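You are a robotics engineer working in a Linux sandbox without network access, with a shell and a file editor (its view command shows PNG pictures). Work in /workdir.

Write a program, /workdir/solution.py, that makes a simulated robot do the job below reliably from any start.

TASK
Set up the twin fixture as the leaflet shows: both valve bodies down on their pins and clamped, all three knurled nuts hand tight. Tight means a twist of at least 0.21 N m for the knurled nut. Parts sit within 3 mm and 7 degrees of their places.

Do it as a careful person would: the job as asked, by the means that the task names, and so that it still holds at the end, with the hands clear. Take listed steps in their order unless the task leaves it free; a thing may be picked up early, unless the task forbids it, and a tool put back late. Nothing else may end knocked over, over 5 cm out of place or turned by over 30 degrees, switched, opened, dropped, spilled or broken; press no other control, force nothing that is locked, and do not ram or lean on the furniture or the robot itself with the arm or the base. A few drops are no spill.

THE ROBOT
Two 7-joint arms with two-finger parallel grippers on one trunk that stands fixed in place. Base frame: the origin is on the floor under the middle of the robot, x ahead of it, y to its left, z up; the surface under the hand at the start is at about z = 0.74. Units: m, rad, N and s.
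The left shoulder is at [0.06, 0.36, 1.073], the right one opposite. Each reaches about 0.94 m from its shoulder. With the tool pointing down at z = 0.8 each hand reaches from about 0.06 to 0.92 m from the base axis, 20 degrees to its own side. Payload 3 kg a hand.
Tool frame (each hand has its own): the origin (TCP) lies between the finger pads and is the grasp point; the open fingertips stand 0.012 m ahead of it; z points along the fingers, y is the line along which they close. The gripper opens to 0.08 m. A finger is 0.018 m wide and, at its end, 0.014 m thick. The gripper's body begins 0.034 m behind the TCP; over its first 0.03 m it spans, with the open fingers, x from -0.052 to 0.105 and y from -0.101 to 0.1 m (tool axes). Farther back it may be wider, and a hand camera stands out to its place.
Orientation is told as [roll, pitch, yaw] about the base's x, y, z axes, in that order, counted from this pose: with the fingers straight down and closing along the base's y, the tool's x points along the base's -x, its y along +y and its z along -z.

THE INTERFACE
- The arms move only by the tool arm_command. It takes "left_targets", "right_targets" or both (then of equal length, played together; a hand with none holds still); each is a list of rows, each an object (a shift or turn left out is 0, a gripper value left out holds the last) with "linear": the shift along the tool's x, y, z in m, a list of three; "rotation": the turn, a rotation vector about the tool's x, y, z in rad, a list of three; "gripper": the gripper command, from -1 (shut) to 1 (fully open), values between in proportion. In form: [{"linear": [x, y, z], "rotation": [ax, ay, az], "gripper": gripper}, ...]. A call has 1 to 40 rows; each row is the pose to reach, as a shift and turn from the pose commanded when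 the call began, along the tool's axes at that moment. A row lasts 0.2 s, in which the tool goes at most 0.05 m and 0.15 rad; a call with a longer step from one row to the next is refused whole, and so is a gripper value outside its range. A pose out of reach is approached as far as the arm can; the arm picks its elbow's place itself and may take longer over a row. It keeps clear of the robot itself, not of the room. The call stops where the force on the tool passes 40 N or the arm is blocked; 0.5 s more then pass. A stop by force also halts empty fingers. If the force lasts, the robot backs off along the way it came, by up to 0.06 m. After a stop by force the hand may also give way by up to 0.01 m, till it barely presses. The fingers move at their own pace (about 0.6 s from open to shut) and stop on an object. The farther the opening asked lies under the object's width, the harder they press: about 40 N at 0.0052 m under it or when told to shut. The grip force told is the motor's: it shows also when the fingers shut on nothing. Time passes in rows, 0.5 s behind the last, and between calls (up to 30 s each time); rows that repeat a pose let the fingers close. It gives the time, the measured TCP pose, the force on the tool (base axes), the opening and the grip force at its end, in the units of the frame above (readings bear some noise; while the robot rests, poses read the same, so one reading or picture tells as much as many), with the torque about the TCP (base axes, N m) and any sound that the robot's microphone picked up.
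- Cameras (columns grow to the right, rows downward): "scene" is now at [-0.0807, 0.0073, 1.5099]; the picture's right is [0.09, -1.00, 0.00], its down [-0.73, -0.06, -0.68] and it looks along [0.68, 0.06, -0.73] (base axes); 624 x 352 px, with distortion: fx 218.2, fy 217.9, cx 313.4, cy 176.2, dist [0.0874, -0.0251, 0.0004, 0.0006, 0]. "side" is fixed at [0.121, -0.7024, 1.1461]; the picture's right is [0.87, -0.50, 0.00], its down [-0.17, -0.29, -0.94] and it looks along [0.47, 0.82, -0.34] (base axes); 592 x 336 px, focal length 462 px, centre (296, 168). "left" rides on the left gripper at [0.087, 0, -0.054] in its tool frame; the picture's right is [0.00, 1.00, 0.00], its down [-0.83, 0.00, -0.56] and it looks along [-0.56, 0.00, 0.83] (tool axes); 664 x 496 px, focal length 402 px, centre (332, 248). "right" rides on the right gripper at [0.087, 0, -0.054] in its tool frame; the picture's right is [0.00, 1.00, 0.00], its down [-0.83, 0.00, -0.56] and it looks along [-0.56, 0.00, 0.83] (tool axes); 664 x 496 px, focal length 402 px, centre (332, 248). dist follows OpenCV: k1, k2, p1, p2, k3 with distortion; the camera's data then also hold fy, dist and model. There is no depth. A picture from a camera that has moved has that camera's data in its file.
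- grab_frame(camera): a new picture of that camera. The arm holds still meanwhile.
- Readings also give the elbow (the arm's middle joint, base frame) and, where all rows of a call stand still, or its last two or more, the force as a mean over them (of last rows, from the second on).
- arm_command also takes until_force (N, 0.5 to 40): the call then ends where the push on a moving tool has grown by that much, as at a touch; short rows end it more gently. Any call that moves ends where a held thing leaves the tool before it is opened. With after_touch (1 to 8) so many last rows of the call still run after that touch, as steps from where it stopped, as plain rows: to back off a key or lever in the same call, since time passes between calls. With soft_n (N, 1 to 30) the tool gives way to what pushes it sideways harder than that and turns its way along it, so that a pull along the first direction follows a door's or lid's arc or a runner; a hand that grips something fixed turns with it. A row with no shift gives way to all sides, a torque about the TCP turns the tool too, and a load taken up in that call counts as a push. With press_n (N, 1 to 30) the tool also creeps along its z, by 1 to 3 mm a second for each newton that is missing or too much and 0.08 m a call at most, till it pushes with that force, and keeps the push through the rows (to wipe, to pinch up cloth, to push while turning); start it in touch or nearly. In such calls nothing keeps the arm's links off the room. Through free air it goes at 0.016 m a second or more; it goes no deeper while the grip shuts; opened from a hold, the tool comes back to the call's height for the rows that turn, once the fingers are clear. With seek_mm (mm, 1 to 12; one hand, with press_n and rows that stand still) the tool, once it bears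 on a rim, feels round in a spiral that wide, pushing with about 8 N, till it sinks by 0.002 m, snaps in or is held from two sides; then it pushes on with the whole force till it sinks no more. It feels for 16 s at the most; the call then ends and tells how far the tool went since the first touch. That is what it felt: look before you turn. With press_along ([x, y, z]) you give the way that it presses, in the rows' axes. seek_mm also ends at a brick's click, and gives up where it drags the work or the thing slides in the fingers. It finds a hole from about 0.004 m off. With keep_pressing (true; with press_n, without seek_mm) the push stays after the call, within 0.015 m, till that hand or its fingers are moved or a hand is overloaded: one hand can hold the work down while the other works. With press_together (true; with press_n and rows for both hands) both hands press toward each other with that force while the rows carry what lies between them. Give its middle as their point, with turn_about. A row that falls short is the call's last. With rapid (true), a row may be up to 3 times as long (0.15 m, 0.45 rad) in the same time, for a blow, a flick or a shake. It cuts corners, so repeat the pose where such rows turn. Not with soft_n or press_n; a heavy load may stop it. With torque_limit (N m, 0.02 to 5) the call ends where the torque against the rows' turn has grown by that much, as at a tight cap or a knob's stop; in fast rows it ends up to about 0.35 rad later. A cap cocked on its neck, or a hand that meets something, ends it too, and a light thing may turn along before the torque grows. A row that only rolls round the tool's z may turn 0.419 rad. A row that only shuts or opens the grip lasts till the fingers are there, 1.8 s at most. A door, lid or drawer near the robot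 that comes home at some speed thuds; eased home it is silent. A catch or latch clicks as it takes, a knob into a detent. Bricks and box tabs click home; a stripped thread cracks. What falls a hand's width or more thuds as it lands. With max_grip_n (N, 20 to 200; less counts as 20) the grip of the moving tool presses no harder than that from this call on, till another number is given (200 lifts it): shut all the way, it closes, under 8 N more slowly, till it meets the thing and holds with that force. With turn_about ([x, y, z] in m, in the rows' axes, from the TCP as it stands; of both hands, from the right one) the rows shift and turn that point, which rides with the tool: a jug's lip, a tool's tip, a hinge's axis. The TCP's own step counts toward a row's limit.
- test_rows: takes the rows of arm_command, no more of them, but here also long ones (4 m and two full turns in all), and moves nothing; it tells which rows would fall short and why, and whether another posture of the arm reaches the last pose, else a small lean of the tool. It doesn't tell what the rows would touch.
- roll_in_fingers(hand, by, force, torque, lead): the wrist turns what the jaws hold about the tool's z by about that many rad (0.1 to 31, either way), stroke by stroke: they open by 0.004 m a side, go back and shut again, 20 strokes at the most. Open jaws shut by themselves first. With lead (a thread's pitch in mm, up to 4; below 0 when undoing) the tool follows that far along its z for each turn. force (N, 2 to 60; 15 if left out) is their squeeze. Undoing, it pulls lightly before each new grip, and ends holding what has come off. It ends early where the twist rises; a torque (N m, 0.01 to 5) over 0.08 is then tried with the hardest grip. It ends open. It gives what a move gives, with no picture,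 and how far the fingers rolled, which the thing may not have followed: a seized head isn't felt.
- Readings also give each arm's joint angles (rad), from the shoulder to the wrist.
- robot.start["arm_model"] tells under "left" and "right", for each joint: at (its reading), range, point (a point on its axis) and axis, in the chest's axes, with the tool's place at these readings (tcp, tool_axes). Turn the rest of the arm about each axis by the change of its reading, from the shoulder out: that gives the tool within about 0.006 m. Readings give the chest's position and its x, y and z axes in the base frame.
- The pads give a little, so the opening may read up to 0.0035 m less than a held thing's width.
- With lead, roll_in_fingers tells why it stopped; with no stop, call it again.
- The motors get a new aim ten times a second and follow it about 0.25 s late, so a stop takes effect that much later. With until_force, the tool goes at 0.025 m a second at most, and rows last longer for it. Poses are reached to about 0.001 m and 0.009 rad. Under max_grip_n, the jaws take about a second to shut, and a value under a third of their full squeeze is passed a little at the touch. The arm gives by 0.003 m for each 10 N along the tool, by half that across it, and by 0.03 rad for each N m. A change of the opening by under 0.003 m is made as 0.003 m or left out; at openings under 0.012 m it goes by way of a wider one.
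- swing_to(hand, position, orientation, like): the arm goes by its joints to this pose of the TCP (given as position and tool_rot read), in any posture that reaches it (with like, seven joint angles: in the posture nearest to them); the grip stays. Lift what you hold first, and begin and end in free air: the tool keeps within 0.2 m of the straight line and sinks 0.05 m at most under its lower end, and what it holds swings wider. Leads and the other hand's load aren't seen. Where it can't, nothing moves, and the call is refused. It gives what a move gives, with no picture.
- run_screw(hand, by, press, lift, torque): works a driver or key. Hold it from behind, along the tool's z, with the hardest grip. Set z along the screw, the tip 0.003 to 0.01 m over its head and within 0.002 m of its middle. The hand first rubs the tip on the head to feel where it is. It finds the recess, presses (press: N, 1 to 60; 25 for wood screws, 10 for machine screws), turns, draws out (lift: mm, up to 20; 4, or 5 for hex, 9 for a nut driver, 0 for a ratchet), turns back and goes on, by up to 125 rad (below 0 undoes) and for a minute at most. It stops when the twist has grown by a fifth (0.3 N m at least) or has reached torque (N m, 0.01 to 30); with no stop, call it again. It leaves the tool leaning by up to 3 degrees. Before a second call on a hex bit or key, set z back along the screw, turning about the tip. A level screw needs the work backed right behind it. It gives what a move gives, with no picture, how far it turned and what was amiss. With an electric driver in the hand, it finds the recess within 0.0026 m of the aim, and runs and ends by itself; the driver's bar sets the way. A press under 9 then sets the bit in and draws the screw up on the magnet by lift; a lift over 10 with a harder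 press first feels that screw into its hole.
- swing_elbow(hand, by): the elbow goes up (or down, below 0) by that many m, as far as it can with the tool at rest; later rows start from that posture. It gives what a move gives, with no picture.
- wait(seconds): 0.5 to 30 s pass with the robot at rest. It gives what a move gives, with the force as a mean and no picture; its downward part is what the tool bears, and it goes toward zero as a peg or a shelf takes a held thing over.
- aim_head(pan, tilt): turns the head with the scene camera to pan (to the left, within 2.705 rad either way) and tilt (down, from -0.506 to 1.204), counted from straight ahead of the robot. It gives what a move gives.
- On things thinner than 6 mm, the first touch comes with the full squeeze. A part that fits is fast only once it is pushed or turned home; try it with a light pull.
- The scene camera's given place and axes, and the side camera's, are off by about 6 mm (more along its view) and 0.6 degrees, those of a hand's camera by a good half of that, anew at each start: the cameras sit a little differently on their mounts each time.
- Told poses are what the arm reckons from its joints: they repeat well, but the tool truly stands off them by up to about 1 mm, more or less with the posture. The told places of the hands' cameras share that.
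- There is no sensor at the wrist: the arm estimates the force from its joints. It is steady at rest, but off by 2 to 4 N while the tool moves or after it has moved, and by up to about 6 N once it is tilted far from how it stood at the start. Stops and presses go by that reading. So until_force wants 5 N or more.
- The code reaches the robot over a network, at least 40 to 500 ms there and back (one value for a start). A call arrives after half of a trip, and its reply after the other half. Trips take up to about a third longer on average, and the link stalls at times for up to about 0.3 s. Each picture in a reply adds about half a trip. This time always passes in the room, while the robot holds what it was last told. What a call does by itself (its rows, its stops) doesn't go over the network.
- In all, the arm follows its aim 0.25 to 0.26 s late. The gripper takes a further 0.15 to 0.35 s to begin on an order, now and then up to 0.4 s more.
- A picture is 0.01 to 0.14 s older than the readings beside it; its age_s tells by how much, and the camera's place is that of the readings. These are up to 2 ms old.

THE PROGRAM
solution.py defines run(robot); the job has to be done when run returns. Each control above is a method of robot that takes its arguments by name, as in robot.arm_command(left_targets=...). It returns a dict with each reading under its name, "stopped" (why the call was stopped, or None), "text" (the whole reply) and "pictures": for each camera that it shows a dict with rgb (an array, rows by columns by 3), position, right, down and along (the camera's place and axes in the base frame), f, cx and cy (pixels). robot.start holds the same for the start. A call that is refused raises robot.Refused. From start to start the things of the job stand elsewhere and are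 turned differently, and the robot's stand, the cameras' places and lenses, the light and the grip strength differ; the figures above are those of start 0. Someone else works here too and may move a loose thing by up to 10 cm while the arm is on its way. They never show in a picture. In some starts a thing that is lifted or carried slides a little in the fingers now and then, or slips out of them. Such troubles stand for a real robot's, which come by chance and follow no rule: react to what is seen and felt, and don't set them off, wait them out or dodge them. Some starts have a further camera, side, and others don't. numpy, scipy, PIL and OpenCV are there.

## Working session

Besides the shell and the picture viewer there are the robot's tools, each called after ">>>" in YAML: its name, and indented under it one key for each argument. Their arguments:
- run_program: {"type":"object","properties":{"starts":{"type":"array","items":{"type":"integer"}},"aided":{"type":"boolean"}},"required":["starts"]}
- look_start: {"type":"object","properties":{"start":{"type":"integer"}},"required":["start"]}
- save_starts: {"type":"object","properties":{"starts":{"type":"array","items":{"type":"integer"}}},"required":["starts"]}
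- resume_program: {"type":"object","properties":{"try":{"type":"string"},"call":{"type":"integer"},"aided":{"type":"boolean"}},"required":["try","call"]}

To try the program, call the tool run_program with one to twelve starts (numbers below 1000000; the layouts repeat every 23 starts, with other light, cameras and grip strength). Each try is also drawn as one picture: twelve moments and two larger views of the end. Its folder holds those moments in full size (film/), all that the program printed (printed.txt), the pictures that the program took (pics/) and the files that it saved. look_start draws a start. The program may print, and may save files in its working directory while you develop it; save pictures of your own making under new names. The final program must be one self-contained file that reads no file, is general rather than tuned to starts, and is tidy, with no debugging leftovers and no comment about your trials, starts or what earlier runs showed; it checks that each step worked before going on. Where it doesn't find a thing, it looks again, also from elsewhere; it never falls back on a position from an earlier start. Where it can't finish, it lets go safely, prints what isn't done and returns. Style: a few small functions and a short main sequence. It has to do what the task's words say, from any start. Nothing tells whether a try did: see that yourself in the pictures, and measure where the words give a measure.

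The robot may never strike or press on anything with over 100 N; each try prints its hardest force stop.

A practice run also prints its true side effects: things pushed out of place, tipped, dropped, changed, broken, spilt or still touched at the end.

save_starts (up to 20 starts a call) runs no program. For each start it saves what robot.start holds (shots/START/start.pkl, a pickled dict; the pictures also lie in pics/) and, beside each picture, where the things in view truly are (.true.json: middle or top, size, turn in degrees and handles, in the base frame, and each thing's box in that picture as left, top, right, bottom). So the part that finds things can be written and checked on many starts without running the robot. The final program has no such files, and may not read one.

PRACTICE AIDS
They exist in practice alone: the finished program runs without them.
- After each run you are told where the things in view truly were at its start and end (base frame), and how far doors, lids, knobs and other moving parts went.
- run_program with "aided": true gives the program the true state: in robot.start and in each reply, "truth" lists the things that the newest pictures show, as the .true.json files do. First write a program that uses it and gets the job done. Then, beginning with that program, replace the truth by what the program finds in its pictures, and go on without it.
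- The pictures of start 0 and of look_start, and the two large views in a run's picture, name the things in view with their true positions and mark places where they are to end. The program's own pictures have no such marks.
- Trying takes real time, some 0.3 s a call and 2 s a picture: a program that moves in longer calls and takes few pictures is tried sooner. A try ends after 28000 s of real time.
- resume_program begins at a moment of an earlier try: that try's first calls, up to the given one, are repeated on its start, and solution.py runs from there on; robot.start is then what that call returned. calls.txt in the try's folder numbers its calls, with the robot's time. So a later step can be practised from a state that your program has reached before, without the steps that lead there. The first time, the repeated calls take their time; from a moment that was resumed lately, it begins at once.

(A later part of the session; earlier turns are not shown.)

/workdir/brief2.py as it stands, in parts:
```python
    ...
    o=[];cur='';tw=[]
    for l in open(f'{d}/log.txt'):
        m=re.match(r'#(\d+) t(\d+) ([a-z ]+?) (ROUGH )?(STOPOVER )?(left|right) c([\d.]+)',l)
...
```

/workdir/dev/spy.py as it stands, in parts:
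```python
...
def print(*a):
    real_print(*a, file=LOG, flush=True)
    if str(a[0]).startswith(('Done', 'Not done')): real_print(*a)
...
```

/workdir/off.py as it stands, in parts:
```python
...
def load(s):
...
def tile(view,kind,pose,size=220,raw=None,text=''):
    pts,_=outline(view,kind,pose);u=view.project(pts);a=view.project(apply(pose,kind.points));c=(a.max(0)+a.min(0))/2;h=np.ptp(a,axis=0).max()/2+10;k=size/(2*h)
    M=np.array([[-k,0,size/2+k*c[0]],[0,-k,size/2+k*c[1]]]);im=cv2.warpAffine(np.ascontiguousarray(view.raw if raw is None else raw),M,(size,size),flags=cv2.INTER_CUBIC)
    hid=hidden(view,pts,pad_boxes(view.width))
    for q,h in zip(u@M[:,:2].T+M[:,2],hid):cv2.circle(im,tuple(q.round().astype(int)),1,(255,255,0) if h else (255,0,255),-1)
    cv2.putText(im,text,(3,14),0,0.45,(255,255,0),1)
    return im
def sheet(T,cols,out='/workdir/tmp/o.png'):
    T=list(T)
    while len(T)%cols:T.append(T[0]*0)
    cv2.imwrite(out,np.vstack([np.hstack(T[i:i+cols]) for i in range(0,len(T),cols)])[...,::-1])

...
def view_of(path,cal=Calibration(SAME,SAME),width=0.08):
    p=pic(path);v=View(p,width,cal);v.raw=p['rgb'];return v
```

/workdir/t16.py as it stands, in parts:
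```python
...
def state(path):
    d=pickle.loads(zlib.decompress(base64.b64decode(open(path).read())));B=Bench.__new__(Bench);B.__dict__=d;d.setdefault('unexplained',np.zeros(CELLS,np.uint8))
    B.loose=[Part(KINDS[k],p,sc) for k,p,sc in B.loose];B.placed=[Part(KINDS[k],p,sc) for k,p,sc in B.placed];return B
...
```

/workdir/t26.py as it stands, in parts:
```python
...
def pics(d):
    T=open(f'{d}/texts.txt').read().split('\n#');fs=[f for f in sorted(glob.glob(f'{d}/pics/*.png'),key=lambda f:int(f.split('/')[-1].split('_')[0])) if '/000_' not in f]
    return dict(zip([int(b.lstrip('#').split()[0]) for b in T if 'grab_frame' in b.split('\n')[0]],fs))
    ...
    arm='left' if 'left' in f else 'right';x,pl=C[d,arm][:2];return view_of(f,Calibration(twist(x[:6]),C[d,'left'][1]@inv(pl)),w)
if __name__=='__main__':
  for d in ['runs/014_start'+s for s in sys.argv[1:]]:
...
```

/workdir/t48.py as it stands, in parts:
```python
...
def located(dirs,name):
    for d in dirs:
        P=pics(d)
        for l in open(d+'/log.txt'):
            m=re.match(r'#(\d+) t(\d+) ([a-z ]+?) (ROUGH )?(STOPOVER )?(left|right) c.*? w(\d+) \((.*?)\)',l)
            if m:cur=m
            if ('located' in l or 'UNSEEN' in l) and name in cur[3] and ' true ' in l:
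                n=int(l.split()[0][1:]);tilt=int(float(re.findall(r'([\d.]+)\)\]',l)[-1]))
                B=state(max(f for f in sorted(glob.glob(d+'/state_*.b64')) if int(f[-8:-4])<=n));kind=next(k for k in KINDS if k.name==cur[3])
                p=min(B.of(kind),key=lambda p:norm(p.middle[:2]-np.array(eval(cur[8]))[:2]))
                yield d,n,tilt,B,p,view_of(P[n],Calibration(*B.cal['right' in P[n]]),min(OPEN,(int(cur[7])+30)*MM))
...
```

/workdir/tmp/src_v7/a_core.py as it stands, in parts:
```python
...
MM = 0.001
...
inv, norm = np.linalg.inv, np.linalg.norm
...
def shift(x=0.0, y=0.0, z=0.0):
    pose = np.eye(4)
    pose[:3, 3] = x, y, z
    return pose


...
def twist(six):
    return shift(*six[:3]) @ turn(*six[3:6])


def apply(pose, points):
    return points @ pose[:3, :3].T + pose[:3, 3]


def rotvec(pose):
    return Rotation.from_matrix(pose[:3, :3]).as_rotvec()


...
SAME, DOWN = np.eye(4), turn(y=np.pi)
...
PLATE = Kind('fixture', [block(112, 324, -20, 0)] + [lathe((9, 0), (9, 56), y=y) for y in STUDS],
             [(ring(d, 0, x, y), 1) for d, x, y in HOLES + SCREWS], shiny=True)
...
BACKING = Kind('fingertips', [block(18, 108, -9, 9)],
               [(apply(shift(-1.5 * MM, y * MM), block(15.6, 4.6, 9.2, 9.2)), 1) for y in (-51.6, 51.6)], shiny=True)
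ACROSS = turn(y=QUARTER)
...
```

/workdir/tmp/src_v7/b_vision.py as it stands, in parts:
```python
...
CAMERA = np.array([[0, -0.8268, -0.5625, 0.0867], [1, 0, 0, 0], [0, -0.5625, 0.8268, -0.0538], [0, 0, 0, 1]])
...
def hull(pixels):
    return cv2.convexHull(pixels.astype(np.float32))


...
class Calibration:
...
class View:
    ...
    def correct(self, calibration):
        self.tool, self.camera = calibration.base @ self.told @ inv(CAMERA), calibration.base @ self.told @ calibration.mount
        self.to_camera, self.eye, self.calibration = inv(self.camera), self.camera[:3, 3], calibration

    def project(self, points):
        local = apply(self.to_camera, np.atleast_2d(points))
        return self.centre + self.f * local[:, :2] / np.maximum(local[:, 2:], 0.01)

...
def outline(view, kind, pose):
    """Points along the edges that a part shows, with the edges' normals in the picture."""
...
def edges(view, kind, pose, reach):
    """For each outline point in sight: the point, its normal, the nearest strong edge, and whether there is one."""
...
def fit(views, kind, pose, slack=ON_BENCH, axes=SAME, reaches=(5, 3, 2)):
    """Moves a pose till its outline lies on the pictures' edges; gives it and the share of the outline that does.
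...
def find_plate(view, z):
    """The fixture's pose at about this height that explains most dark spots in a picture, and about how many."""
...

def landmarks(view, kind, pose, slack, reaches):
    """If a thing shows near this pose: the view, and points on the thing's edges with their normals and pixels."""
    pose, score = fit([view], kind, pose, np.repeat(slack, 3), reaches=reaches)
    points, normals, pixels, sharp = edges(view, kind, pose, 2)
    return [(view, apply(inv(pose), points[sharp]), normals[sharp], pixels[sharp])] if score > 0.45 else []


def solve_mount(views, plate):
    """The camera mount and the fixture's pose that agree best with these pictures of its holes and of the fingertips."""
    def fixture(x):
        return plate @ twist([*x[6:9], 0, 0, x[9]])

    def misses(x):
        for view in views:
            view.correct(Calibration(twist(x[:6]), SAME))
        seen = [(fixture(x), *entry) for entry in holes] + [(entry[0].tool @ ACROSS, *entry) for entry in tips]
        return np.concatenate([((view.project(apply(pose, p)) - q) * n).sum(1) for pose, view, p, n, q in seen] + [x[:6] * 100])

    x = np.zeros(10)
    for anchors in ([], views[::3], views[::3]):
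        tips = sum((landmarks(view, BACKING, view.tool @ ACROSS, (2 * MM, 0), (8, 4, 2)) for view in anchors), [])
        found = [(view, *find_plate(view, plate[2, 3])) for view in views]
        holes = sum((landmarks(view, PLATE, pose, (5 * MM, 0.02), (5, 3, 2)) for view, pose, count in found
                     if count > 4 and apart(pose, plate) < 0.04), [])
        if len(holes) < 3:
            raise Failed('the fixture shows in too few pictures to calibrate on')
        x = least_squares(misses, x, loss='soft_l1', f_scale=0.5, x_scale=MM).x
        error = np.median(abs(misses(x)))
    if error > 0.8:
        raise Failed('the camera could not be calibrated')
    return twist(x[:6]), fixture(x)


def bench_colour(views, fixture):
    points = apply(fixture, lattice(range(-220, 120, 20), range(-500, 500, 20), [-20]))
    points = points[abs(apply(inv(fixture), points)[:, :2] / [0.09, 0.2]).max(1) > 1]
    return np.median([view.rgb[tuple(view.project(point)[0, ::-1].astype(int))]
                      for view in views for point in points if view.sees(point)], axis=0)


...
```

View /workdir/tmp/o.png

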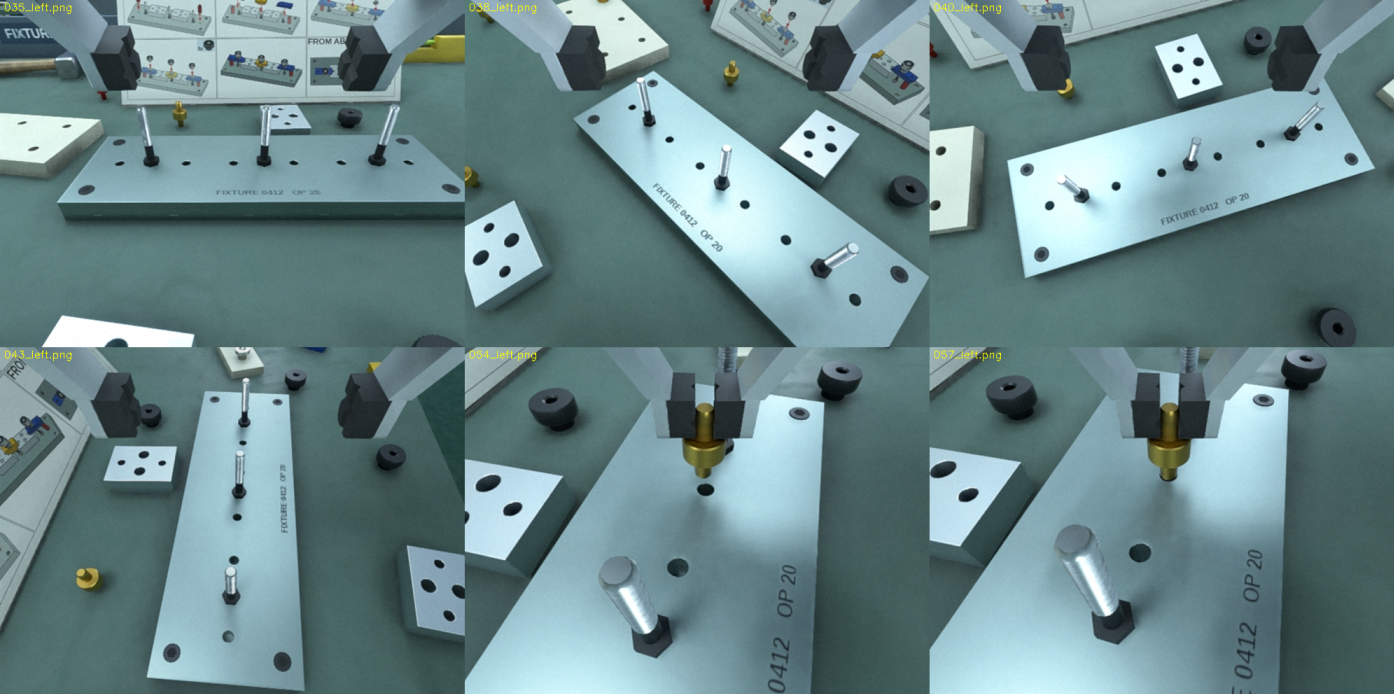

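```bash
cd /workdir; cat > t51.py <<'E'
# redo the calibration of a run; check it on the first in-hand pictures over the pins' holes and on fingertips
from t16 import *
from t26 import pics
import re
from multiprocessing import Pool
def views(d):
    f=sorted(glob.glob(d+'/state_*.b64'))[0];n=int(f[-8:-4]);P=pics(d)
    ks=[k for k in sorted(P) if k<=n][-16:]
    return {a:[view_of(P[k]) for k in ks if a in P[k]] for a in ('left','right')},state(f),P
if __name__=='__main__':
  d=sys.argv[1];V,B,P=views(d)
  plate=max((find_plate(v,0.76) for v in V['left'][:4]+V['right'][:4]),key=lambda e:e[1])[0];print(plate[:3,3]*1e3)
  old=landmarks
  def landmarks(view,kind,pose,slack,reaches):
    p,s=fit([view],kind,pose,np.repeat(slack,3),reaches=reaches)
    print('  ',kind.name,V[a].index(view),f'{s:.2f}',(p-pose)[:3,3]*1e3,p[:3,3]*1e3,len(edges(view,kind,p,2)[0]));return old(view,kind,pose,slack,reaches)
  solve_mount.__globals__['landmarks']=landmarks
  for a in sys.argv[2:]:
    m,f=solve_mount(V[a],plate);print(a,m[:3,3]*1e3,np.degrees(rotvec(m)),f[:3,3]*1e3,np.degrees(rotvec(f)))
E
python3 t51.py runs/019_start110 left
```

```text
[643.43  -4.47 748.  ]
   fixture 2 0.93 [ 0.22 -0.67 -2.01] [644.52  -3.3  749.99] 139
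   fixture 3 0.96 [ 0.07 -0.06 -0.12] [643.51  -4.53 747.88] 134
   fixture 4 0.78 [-2.41  0.28  2.04] [651.12  -3.28 754.04] 199
   fixture 5 1.00 [-1.06 -0.59  2.5 ] [647.89   2.62 750.5 ] 201
   fixture 6 1.00 [-0.21  0.13  0.89] [644.11  -4.5  748.89] 204
   fixture 7 0.94 [-0.15  1.46  2.23] [637.83  -7.51 750.23] 223
   fingertips 0 0.59 [-1.25  0.06  3.39] [ 469.72  500.89 1099.48] 161
   fingertips 3 0.53 [-1.29  0.08  3.48] [ 468.71  150.24 1102.96] 161
   fingertips 6 0.56 [-1.18  0.43  3.43] [632.19  27.1  926.66] 161
   fixture 2 0.92 [ 0.09 -0.09 -0.42] [640.82  -0.26 759.58] 140
   fixture 3 0.97 [ 0.17 -0.13 -0.3 ] [640.74  -0.4  759.7 ] 134
   fixture 4 0.78 [ 0.17 -0.06  0.25] [640.74  -0.07 760.25] 199
   fixture 5 1.00 [-0.05  0.03  0.19] [640.7   -0.2  760.19] 201
   fixture 6 1.00 [0.08 0.02 0.08] [640.86  -0.05 760.08] 216
   fixture 7 0.94 [-0.1   0.09  0.22] [640.67  -0.18 760.22] 223
   fingertips 0 0.60 [-0.14  0.06  0.3 ] [ 470.83  500.9  1096.39] 161
   fingertips 3 0.57 [-0.16  0.11  0.59] [ 469.84  150.27 1100.07] 161
   fingertips 6 0.56 [-0.07  0.04  0.2 ] [633.3   26.72 923.43] 160
   fixture 2 0.92 [0.01 0.49 0.84] [640.53  -0.95 756.84] 139
   fixture 3 0.96 [ 0.17 -0.14 -0.3 ] [640.01  -0.36 755.7 ] 134
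   fixture 4 0.79 [-2.16  0.81  1.79] [642.92  -0.29 757.79] 199
   fixture 5 1.00 [-0.46 -0.07  1.16] [641.56   0.3  757.16] 201
   fixture 6 1.00 [-0.17  0.1   0.8 ] [640.97  -0.31 756.8 ] 212
   fixture 7 0.94 [-0.12  0.45  0.88] [640.58  -1.11 756.88] 223
left [ 2.3  -1.9  -8.91] [-0.    0.15 -0.33] [640.92  -0.44 757.94] [0.   0.   0.26]
```

```bash
cd /workdir; cat > t52.py <<'E'
from t51 import *
src=open('src/b_vision.py').read();src=src[src.index('def solve_mount'):src.index('def bench_colour')]
exec(src.replace('solve_mount','holes_only').replace('([], views[::3], views[::3])','([], [])'))
def one(d):
    V,B,P=views(d);plate=max((find_plate(v,0.76) for v in V['left'][:4]+V['right'][:4]),key=lambda e:e[1])[0];out=[]
    for a in V:
        m,f=holes_only(V[a],plate);v=V[a][0];p,s=fit([v],BACKING,v.tool@ACROSS,np.repeat((2*MM,0),3),reaches=(8,4,2))
        off=(inv(v.tool)@p)[:3,3]*1e3;t=tile(v,BACKING,p,400,text=f'{d[5:]} {a} {s:.2f}')[150:250]
        m2,f2=solve_mount(V[a],plate);out.append((d,a,m,f,m2,f2,s,off,t))
    return out
if __name__=='__main__':
    R=sum(Pool(2).map(one,sorted(glob.glob('runs/01[6-9]_*'))),[]);pickle.dump(R,open('tmp/cal5.pkl','wb'))
    for d,a,m,f,m2,f2,s,off,t in R:
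        if s<0.7 or norm(off)>1.5:print(d[5:],a,f'tips {s:.2f}',off.round(1),'z',round(f[2,3]*1e3,1),round(f2[2,3]*1e3,1))
    A=np.array([[r[6],*r[7],r[3][2,3]*1e3,r[5][2,3]*1e3] for r in R]);print(len(A),A.mean(0),A.std(0),np.percentile(A,[2,10,50,90,98],axis=0))
E
OMP_NUM_THREADS=1 python3 t52.py
```

```text
016_start24 left tips 0.64 [ 1.2 -0.2 -1.3] z 760.8 760.1
016_start25 left tips 0.58 [ 0.2 -0.1 -0.2] z 760.3 760.1
016_start25 right tips 0.65 [0.  0.2 0.1] z 760.5 760.6
016_start29 left tips 0.69 [ 0.2 -0.  -0.3] z 760.6 760.4
016_start30 left tips 0.60 [ 0.1 -0.8  0.2] z 761.0 761.1
016_start30 right tips 0.63 [ 0.1  0.4 -1. ] z 760.5 759.8
016_start32 left tips 0.54 [ 0.4 -0.2  0.5] z 759.6 760.0
016_start33 left tips 0.65 [0.5 0.6 0.3] z 759.3 759.4
016_start33 right tips 0.61 [-0.2  0.1 -0.6] z 761.1 760.6
016_start36 left tips 0.61 [ 0.3  0.4 -0.5] z 760.7 760.3
016_start36 right tips 0.66 [-0.2 -0.  -0. ] z 761.0 761.0
016_start40 right tips 0.65 [ 0.2 -0.2 -1.5] z 762.6 761.3
016_start41 left tips 0.50 [-0.   1.  -0.1] z 760.3 760.2
016_start41 right tips 0.68 [-0.1  0.4 -0.3] z 761.3 761.0
016_start42 left tips 0.65 [ 0.2 -0.7  0.4] z 759.5 759.8
016_start42 right tips 0.55 [ 0.4 -0.3  0.2] z 759.4 759.5
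016_start43 left tips 0.52 [ 0.5 -0.3 -0.3] z 759.8 759.6
016_start43 right tips 0.62 [ 0.1 -0.3 -0. ] z 760.2 760.1
016_start45 left tips 0.60 [-0.5 -0.6  0.2] z 759.1 759.4
016_start45 right tips 0.48 [-0.1  0.1  0.5] z 760.2 760.5
017_start0 left tips 0.60 [ 0.  -0.3 -0.2] z 760.4 760.4
017_start0 right tips 0.61 [-0.1 -0.  -0.3] z 760.6 760.4
017_start11 left tips 0.49 [-0.  -0.3 -0.3] z 760.5 760.3
017_start11 right tips 0.69 [ 0.3  0.1 -0. ] z 760.4 760.4
017_start12 right tips 0.57 [ 0.1 -0.2 -0.1] z 761.0 760.9
017_start14 left tips 0.63 [0.2 0.3 0.8] z 759.6 760.1
017_start14 right tips 0.60 [ 0.2  0.  -0.5] z 760.8 760.4
017_start16 left tips 0.68 [0.4 0.  0.2] z 759.8 759.9
017_start16 right tips 0.57 [ 0.2  0.8 -0.2] z 760.7 760.6
017_start18 left tips 0.63 [ 0.2  0.2 -0.4] z 760.5 760.3
017_start18 right tips 0.54 [ 0.2 -0.1  0.4] z 760.5 760.7
017_start20 left tips 0.76 [-0.3  0.  -1.5] z 761.4 760.3
017_start20 right tips 0.61 [-0.2 -0.1  1.3] z 759.2 760.2
017_start21 left tips 0.68 [ 0.  -0.2 -1. ] z 762.0 761.2
017_start21 right tips 0.62 [0.2 0.  0.3] z 758.8 759.1
017_start22 right tips 0.57 [-0.2 -0.2 -0.9] z 761.3 760.7
017_start3 left tips 0.53 [-0.6  0.   0.5] z 759.3 759.7
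017_start3 right tips 0.37 [ 0.5 -0.4 -0.6] z 758.6 758.6
017_start5 left tips 0.62 [ 0.2 -0.2  0.4] z 760.3 760.6
017_start5 right tips 0.62 [ 0.   0.3 -0.1] z 760.5 760.4
017_start8 left tips 0.60 [ 0.3 -0.2  0.2] z 760.4 760.6
017_start8 right tips 0.51 [-0.3 -0.5 -0. ] z 760.9 760.9
018_start0 left tips 0.56 [ 0.2 -0.2 -0.6] z 760.1 760.2
018_start0 right tips 0.55 [ 0.2 -0.2 -0.5] z 760.8 760.4
018_start11 left tips 0.55 [ 0.5 -0.2 -0. ] z 760.1 760.1
018_start11 right tips 0.65 [0.6 0.6 0.8] z 759.5 760.1
018_start12 right tips 0.57 [ 0.  -0.2  0.4] z 760.6 760.9
018_start14 left tips 0.61 [0.2 0.  0.4] z 759.9 760.1
018_start14 right tips 0.63 [-0. -0. -0.] z 760.5 760.5
018_start16 right tips 0.54 [-0.1  0.3  0.5] z 760.1 760.4
018_start18 right tips 0.55 [-0.1 -0.2  0.5] z 760.4 760.8
018_start20 left tips 0.73 [ 0.   0.1 -1.8] z 762.0 760.6
018_start20 right tips 0.68 [0.2 0.  0.3] z 760.6 760.8
018_start21 left tips 0.66 [ 0.  -0.1 -0.7] z 761.4 760.9
018_start21 right tips 0.61 [0.3 0.6 0.2] z 758.9 759.1
018_start22 right tips 0.56 [-0.3 -0.5 -0.1] z 760.3 760.4
018_start3 left tips 0.59 [-0.5  0.7 -0.9] z 760.6 759.9
018_start3 right tips 0.44 [ 0.5 -0.8  0.1] z 760.1 760.1
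018_start5 left tips 0.62 [ 0.1  0.  -0. ] z 760.6 760.5
018_start5 right tips 0.62 [ 0.1  0.2 -0. ] z 760.5 760.4
018_start8 left tips 0.58 [ 0.2 -0.1 -0.3] z 760.9 760.7
018_start8 right tips 0.51 [-0.3 -0.2  0.5] z 760.2 760.6
019_start100 left tips 0.68 [ 0.3  0.1 -0. ] z 760.2 760.2
019_start100 right tips 0.55 [ 0.5 -0.2  0.6] z 758.0 759.0
019_start101 left tips 0.62 [-0.  -0.1  0.8] z 760.0 760.5
019_start101 right tips 0.66 [0.2 0.1 0.2] z 760.1 760.2
019_start102 right tips 0.69 [ 0.2  0.2 -0.3] z 760.7 760.5
019_start103 left tips 0.51 [0.2 0.3 0.4] z 759.4 759.7
019_start104 left tips 0.48 [ 0.4  0.2 -0.3] z 760.6 760.4
019_start104 right tips 0.58 [ 0.3 -0.   0.1] z 759.8 759.9
019_start105 left tips 0.53 [-0.3  0.1 -0.2] z 760.4 760.1
019_start105 right tips 0.60 [ 0.2  0.5 -0.1] z 760.5 760.5
019_start106 left tips 0.66 [ 0.5 -0.6  0.1] z 759.4 759.5
019_start106 right tips 0.62 [ 0.2 -0.2 -0.2] z 760.9 760.7
019_start107 left tips 0.60 [0.1 0.1 0.2] z 760.1 760.3
019_start107 right tips 0.47 [ 0.3  1.1 -0.3] z 757.1 757.1
019_start108 left tips 0.67 [ 0.  -0.1 -0. ] z 760.1 760.1
019_start108 right tips 0.50 [-0.3  0.1 -0.2] z 761.6 761.3
019_start109 left tips 0.48 [0.1 0.3 0.2] z 759.4 759.6
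019_start110 left tips 0.60 [ 2.2  0.1 -2.9] z 760.2 757.9
019_start110 right tips 0.64 [0.2 0.4 0.2] z 760.8 761.0
019_start111 left tips 0.62 [ 0.2 -0.8 -0.1] z 760.0 760.1
019_start111 right tips 0.62 [ 0.3 -0.1  0.4] z 760.0 760.3
96 [  0.61   0.14   0.01  -0.06 760.24 760.21] [0.08 0.33 0.35 0.6  0.83 0.65] [[  0.47  -0.48  -0.76  -1.52 758.11 758.56]
 [  0.51  -0.21  -0.33  -0.67 759.29 759.44]
 [  0.62   0.16  -0.01  -0.02 760.33 760.27]
 [  0.71   0.43   0.4    0.48 761.01 760.89]
 [  0.76   0.64   0.85   0.87 762.01 761.19]]
```

```bash
cd /workdir; cat > t53.py <<'E'
from t51 import *
R=pickle.load(open('tmp/cal5.pkl','rb'));T=[]
for d,a,m,f,m2,f2,s,off,t in R:
    if (d[5:],a) in (('019_start110','left'),('019_start107','right'),('017_start20','left'),('017_start3','right')):
        V,B,P=views(d)
        for v in (V[a][0],):
            v.correct(Calibration(m,SAME));p,s=fit([v],BACKING,v.tool@ACROSS,np.repeat((2*MM,0),3),reaches=(8,4,2))
            row=[]
            for side in (0,1):
                c=v.project(apply(v.tool,np.array([[0,(2*side-1)*47*MM,3*MM]])))[0];k=3.2
                M=np.array([[k,0,170-k*c[0]],[0,k,170-k*c[1]]]);im=cv2.warpAffine(v.raw,M,(340,340),flags=cv2.INTER_CUBIC)
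                for pose,col in ((v.tool@ACROSS,(255,0,255)),(p,(255,255,0))):
                    for q in v.project(outline(v,BACKING,pose)[0])@M[:,:2].T+M[:,2]:cv2.circle(im,tuple(q.round().astype(int)),1,col,-1)
                cv2.putText(im,d[5:]+a,(3,330),0,0.5,(0,255,255),1);T.append(im)
sheet(T,4)
E
python3 t53.py
```

```text
(no output)
```

View /workdir/tmp/o.png

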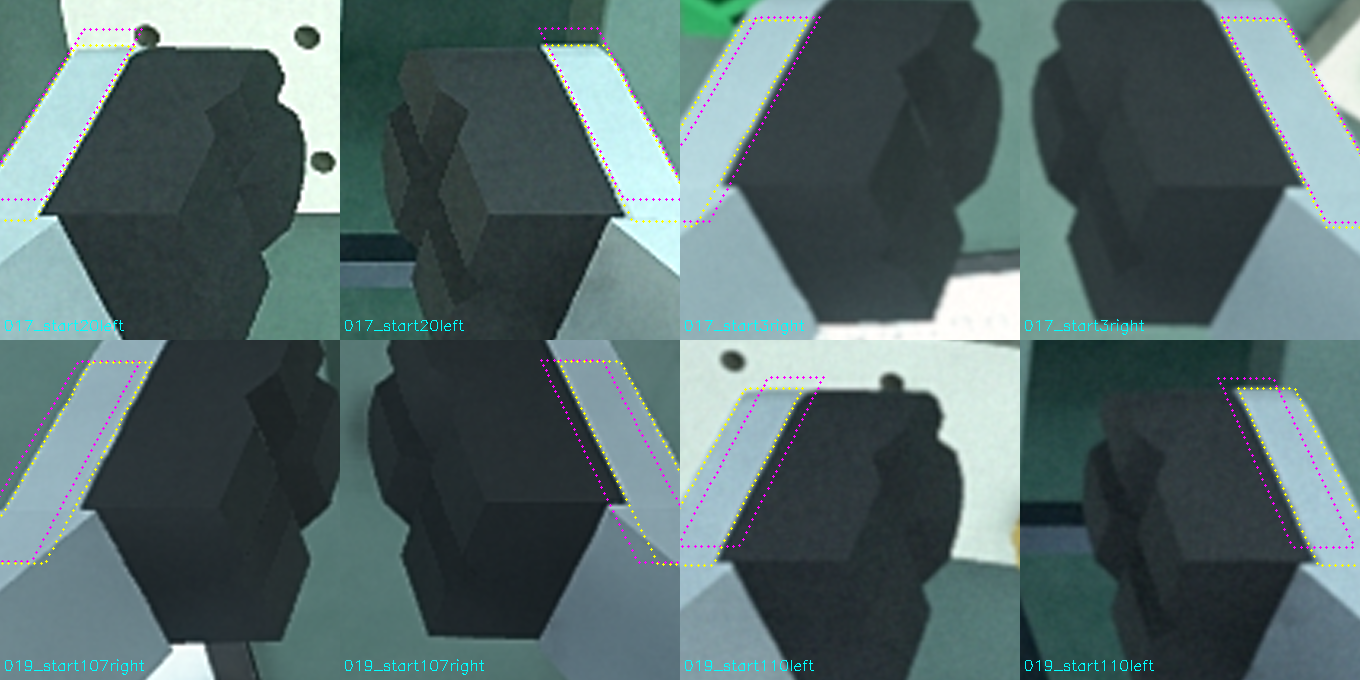

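```bash
cd /workdir; sed -n 1,40p runs/019_start110/texts.txt | cut -c1-420; cat runs/019_start110/pics/035_left.json; cat runs/019_start109/pics/035_left.json
```

```text
#1 arm_command {'right_targets': 8}
clock: 2.2
left_position: [0.6058, 0.1343, 1.1079]
left_tool_rot: [0.0, 0.0, 0.0]
left_force: [-0.4, 0.6, 0.5]
left_wrist_torque: [0.03, 0.13, -0.14]
left_width: 0.0801
left_finger_force: 0.0
left_joint angles: [0.314, 0.105, 0.082, 1.841, -0.009, 1.196, 0.398]
left_elbow: [0.1669, 0.3182, 1.3789]
right_position: [0.3496, -0.5799, 1.0794]
right_tool_rot: [0.002, -0.003, 0.0]
right_force: [2.3, -0.1, -0.1]
right_wrist_torque: [-0.04, 0.15, -0.04]
right_width: 0.0801
right_finger_force: 0.1
right_joint angles: [-0.283, -0.62, -0.335, 2.609, -0.208, 1.131, -0.471]
right_elbow: [-0.0631, -0.352, 1.3752]
right joints allow a turn about the tool's z of: [3.665, -4.014]
chest position: [0.0001, 0.0001, 1.0729]
chest axes: [[1.0, -0.0001, -0.0001], [0.0001, 1.0, 0.0], [0.0001, 0.0, 1.0]]
head pan, tilt: [-0.005, 0.838]
#2 arm_command {'left_targets': 9}
clock: 4.7
left_position: [0.4697, 0.5005, 1.1003]
left_tool_rot: [-0.002, 0.297, 0.0]
left_force: [-0.5, 0.7, 0.3]
left_wrist_torque: [-0.12, 0.05, 0.01]
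left_width: 0.0801
left_finger_force: 0.0
left_joint angles: [-0.017, -0.197, -0.258, 2.166, -0.126, 1.454, -0.23]
left_elbow: [0.076, 0.3811, 1.3988]
right_position: [0.3503, -0.5802, 1.0795]
right_tool_rot: [0.0, 0.0, 0.0]
right_force: [2.3, -0.8, 0.2]
right_wrist_torque: [-0.07, 0.12, 0.03]
right_width: 0.0801
right_finger_force: 0.1
right_joint angles: [-0.283, -0.616, -0.332, 2.606, -0.209, 1.133, -0.468]
right_elbow: [-0.0619, -0.353, 1.3759]
{"position": [0.4326, 0.0247, 0.8975], "right": [0.0001, 1.0, 0.0073], "down": [0.5801, -0.006, 0.8146], "along": [0.8146, 0.0041, -0.5801], "f": 401.5, "cx": 332.0, "cy": 248.0, "age_s": 0.027}cat: runs/019_start109/pics/035_left.json: No such file or directory
```

```bash
cd /workdir; cat > t54.py <<'E'
from t51 import *
def collect(r):
    d,a,m,f,m2,f2=r[:6];V=views(d)[0][a];holes=[];tips=[]
    for v in V:
        v.correct(Calibration(m,SAME))
        if find_plate(v,f[2,3])[1]>4:holes+=landmarks(v,PLATE,f,(5*MM,0.02),(5,3,2))
        if V.index(v)%3==0:tips+=landmarks(v,BACKING,v.tool@ACROSS,(2*MM,0),(8,4,2))
    pk=lambda L:[(v.told,v.f,v.centre,p,n,q) for v,p,n,q in L]
    return d,a,m,f,pk(holes),pk(tips)
if __name__=='__main__':
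    pickle.dump(Pool(2).map(collect,pickle.load(open('tmp/cal5.pkl','rb'))),open('tmp/lm5.pkl','wb'))
E
OMP_NUM_THREADS=1 python3 t54.py; cat > t55.py <<'E'
from off import *
L=pickle.load(open('tmp/lm5.pkl','rb'))
def solve(r,free,usetips=True):
    d,a,m,f,holes,tips=r
    def mis(x,split=False):
        e=np.zeros(4);e[free]=x[10:];M=twist(x[:6]);F=f@twist([*x[6:9],0,0,x[9]]);out=[]
        for G,ls in ((F,holes),(None,tips*usetips)):
            o=[np.zeros(0)]
            for told,fl,c,p,n,q in ls:
                l=apply(inv(told@M)@(G if G is not None else told@inv(CAMERA)@ACROSS),p);u=l[:,:2]/l[:,2:];u=u*(1+e[1]*(u**2).sum(1,keepdims=True))
                o.append(((c+e[2:]*1000+fl*(1+e[0])*u-q)*n).sum(1))
            out.append(np.concatenate(o))
        return out if split else np.concatenate(out)
    x=least_squares(mis,np.r_[m[:3,3],rotvec(m),np.zeros(4+len(free))],loss='soft_l1',f_scale=0.5,x_scale=MM).x
    return x,[np.median(abs(o)) if len(o) else 0 for o in mis(x,True)],f[2,3]+x[8]
if __name__=='__main__':
  for free in ([],[0],[1],[0,1]):
    S=[solve(r,free) for r in L];print(free,'res',np.mean([s[1] for s in S],0).round(3),'z sd',np.std([s[2] for s in S])*1e3,'extra mean/sd',np.mean([s[0][10:] for s in S],0)*100,np.std([s[0][10:] for s in S],0)*100)
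    for r,s in zip(L,S):
        if (r[0][5:],r[1]) in (('019_start110','left'),('019_start107','right'),('017_start20','left'),('017_start3','right')):print('   ',r[0][5:],r[1],s[0][:3]*1e3,s[0][10:]*100,np.round(s[1],3),round(s[2]*1e3,1))
E
OMP_NUM_THREADS=1 python3 t55.py
```

```text
[] res [0.27 0.56] z sd 0.6534185362637819 extra mean/sd [] []
    017_start20 left [ 3.89  4.04 -4.76] [] [0.24 0.51] 760.4
    017_start3 right [ 1.08 -1.31  1.88] [] [0.32 0.  ] 758.6
    019_start107 right [ 1.69 -2.61  0.1 ] [] [0.43 0.49] 757.1
    019_start110 left [ 2.31 -1.92 -8.88] [] [0.69 0.55] 757.9
[0] res [0.26 0.57] z sd 0.6601339924181265 extra mean/sd [-0.07] [0.26]
    017_start20 left [ 3.85  4.01 -4.56] [-0.17] [0.24 0.5 ] 760.6
    017_start3 right [ 0.8  -1.55  0.81] [0.44] [0.31 0.  ] 758.6
    019_start107 right [ 1.58 -2.53 -0.46] [0.43] [0.4 0.6] 756.8
    019_start110 left [ 2.02 -2.22 -6.73] [-1.8] [0.38 0.64] 759.6
[1] res [0.26 0.54] z sd 0.6531918401735031 extra mean/sd [0.17] [0.32]
    017_start20 left [ 3.89  4.02 -4.69] [-0.15] [0.24 0.51] 760.5
    017_start3 right [ 1.18 -1.43  2.11] [-0.26] [0.32 0.  ] 758.6
    019_start107 right [ 1.57 -2.5  -0.41] [0.93] [0.38 0.48] 756.9
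    019_start110 left [ 2.3  -2.11 -8.16] [-1.52] [0.64 0.56] 758.4
[0, 1] res [0.26 0.56] z sd 0.6648518624760437 extra mean/sd [-0.14  0.32] [0.26 0.21]
    017_start20 left [ 3.85  4.01 -4.56] [-0.17  0.01] [0.24 0.5 ] 760.6
    017_start3 right [ 0.91 -1.61  1.1 ] [ 0.39 -0.19] [0.31 0.  ] 758.6
    019_start107 right [ 1.52 -2.48 -0.62] [0.24 0.74] [0.37 0.55] 756.7
    019_start110 left [ 2.02 -2.19 -6.88] [-1.94  0.68] [0.38 0.6 ] 759.6
```

```bash
cd /workdir; cat > t56.py <<'E'
from t51 import *
from t55 import solve,L
d='runs/019_start110';a='left';r=next(r for r in L if r[:2]==(d,a));P=pics(d)
ns=[int(l.split()[0][1:]) for l in open(d+'/log.txt') if 'in hand' in l];ns=[n for n in ns if n in (43,104,165,229,306)] or ns[:70:14]
print(ns,{pic(P[k])['f'] for k in list(P)[:60] if 'left' in P[k]})
for free,ut in (([],True),([],False),([0],True),([0],False)):
    x,res,z=solve(r,free,ut);F=r[3]@twist([*x[6:9],0,0,x[9]]);print(free,ut,x[:3]*1e3,np.degrees(x[3:6]),F[:3,3]*1e3,x[10:],np.round(res,2))
    for n in ns[:4]:
        v=view_of(P[n],Calibration(twist(x[:6]),SAME),8*MM);v.f*=1+sum(x[10:]);p,s=fit([v],PLATE,F,(3*MM,3*MM,3*MM,0,0,0),reaches=(12,7,4,2));print('     ',n,(p-F)[:3,3]*1e3,round(s,2),len(edges(v,PLATE,p,2)[0]))
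E
python3 t56.py
```

```text
[43, 104] {401.5}
[] True [ 2.31 -1.92 -8.88] [-0.01  0.15 -0.32] [640.91  -0.44 757.91] [] [0.7  0.55]
      43 [-0.22 -1.4  -0.51] 0.93 114
      104 [-0.58 -1.77 -0.81] 0.56 153
[] False [  2.52  -2.83 -11.99] [-0.39  0.15 -0.17] [640.72  -0.18 760.16] [] [0.22 0.  ]
      43 [-0.07  0.41  0.3 ] 0.91 114
      104 [0.14 0.25 0.31] 0.6 162
[0] True [ 2.02 -2.22 -6.73] [-0.17  0.27 -0.33] [640.68  -0.2  759.63] [-0.02] [0.37 0.64]
      43 [-0.04 -1.31 -1.41] 0.92 113
      104 [-0.2  -1.31 -1.29] 0.58 152
[0] False [  2.3   -2.8  -11.43] [-0.38  0.2  -0.19] [640.7   -0.18 760.17] [-0.] [0.22 0.  ]
      43 [-0.16  0.23  0.08] 0.92 113
      104 [0.02 0.14 0.15] 0.6 160
```

```bash
cd /workdir; cat > t57.py <<'E'
from t51 import *
from t55 import solve,L
T=[]
for d,n in (('runs/019_start110',43),('runs/019_start100',43)):
  a='left';r=next(r for r in L if r[:2]==(d,a));P=pics(d);n=min(k for k in P if k>=n-1)
  for ut in (True,False):
    x,res,z=solve(r,[],ut);F=r[3]@twist([*x[6:9],0,0,x[9]]);v=view_of(P[n],Calibration(twist(x[:6]),SAME),7.3*MM)
    k=2.6;M=np.array([[k,0,340-k*332],[0,k,-k*10]]);im=cv2.warpAffine(v.raw,M,(680,600),flags=cv2.INTER_CUBIC)
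    pts=[apply(v.tool@ACROSS@shift(y=-s*(40-3.9)*MM),m) for (m,_),s in zip(BACKING.marks,(-1,1))]
    for p in pts:cv2.polylines(im,[np.int32(hull(v.project(p)@M[:,:2].T+M[:,2]))],True,(255,0,255),1)
    for q in v.project(outline(v,PLATE,F)[0])@M[:,:2].T+M[:,2]:cv2.circle(im,tuple(q.round().astype(int)),1,(255,255,0),-1)
    cv2.putText(im,f'{d[5:]} tips {ut} {x[:3]*1e3}',(3,590),0,0.5,(0,0,0),1);T.append(im)
sheet(T,2)
E
python3 t57.py
```

```text
(no output)
```

View /workdir/tmp/o.png

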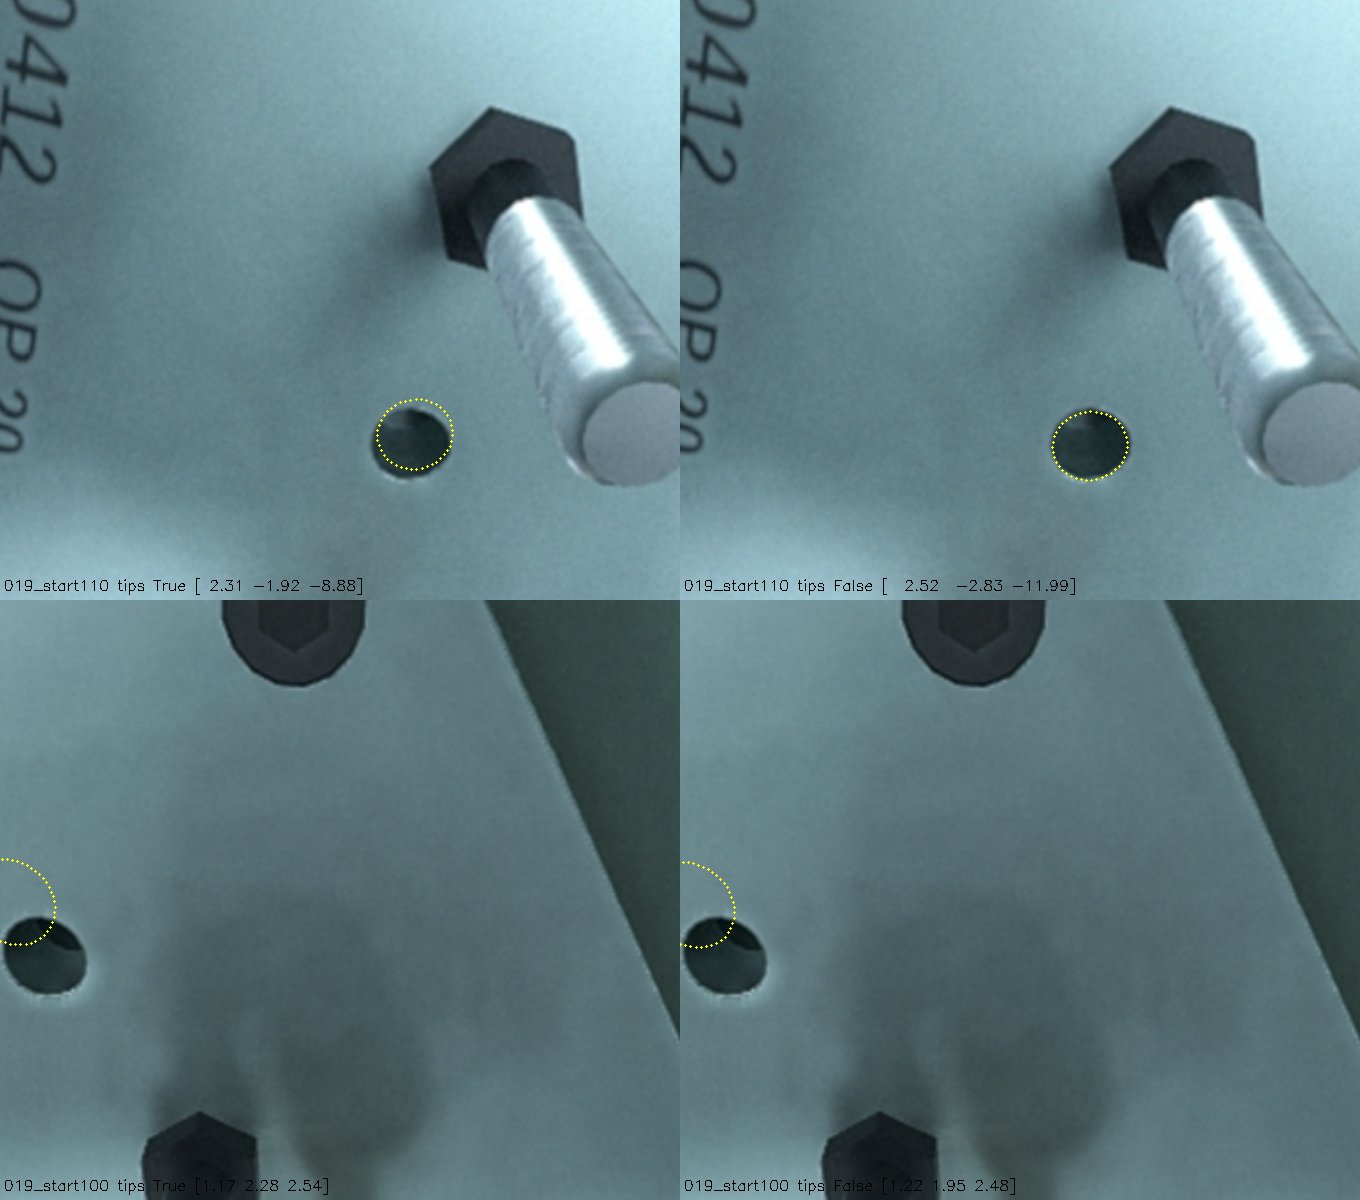

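```bash
cd /workdir; sed -i "s/\[0,k,-k\*10\]\]/[0,k,-k*300]]/; s/(680,600)/(680,510)/; s/(3,590)/(3,20)/; s/('runs\/019_start100',43)/('runs\/019_start103',43)/; s/if k>=n-1)/if k>=n-1 and a in P[k])/" t57.py; python3 t57.py
```

```text
(no output)
```

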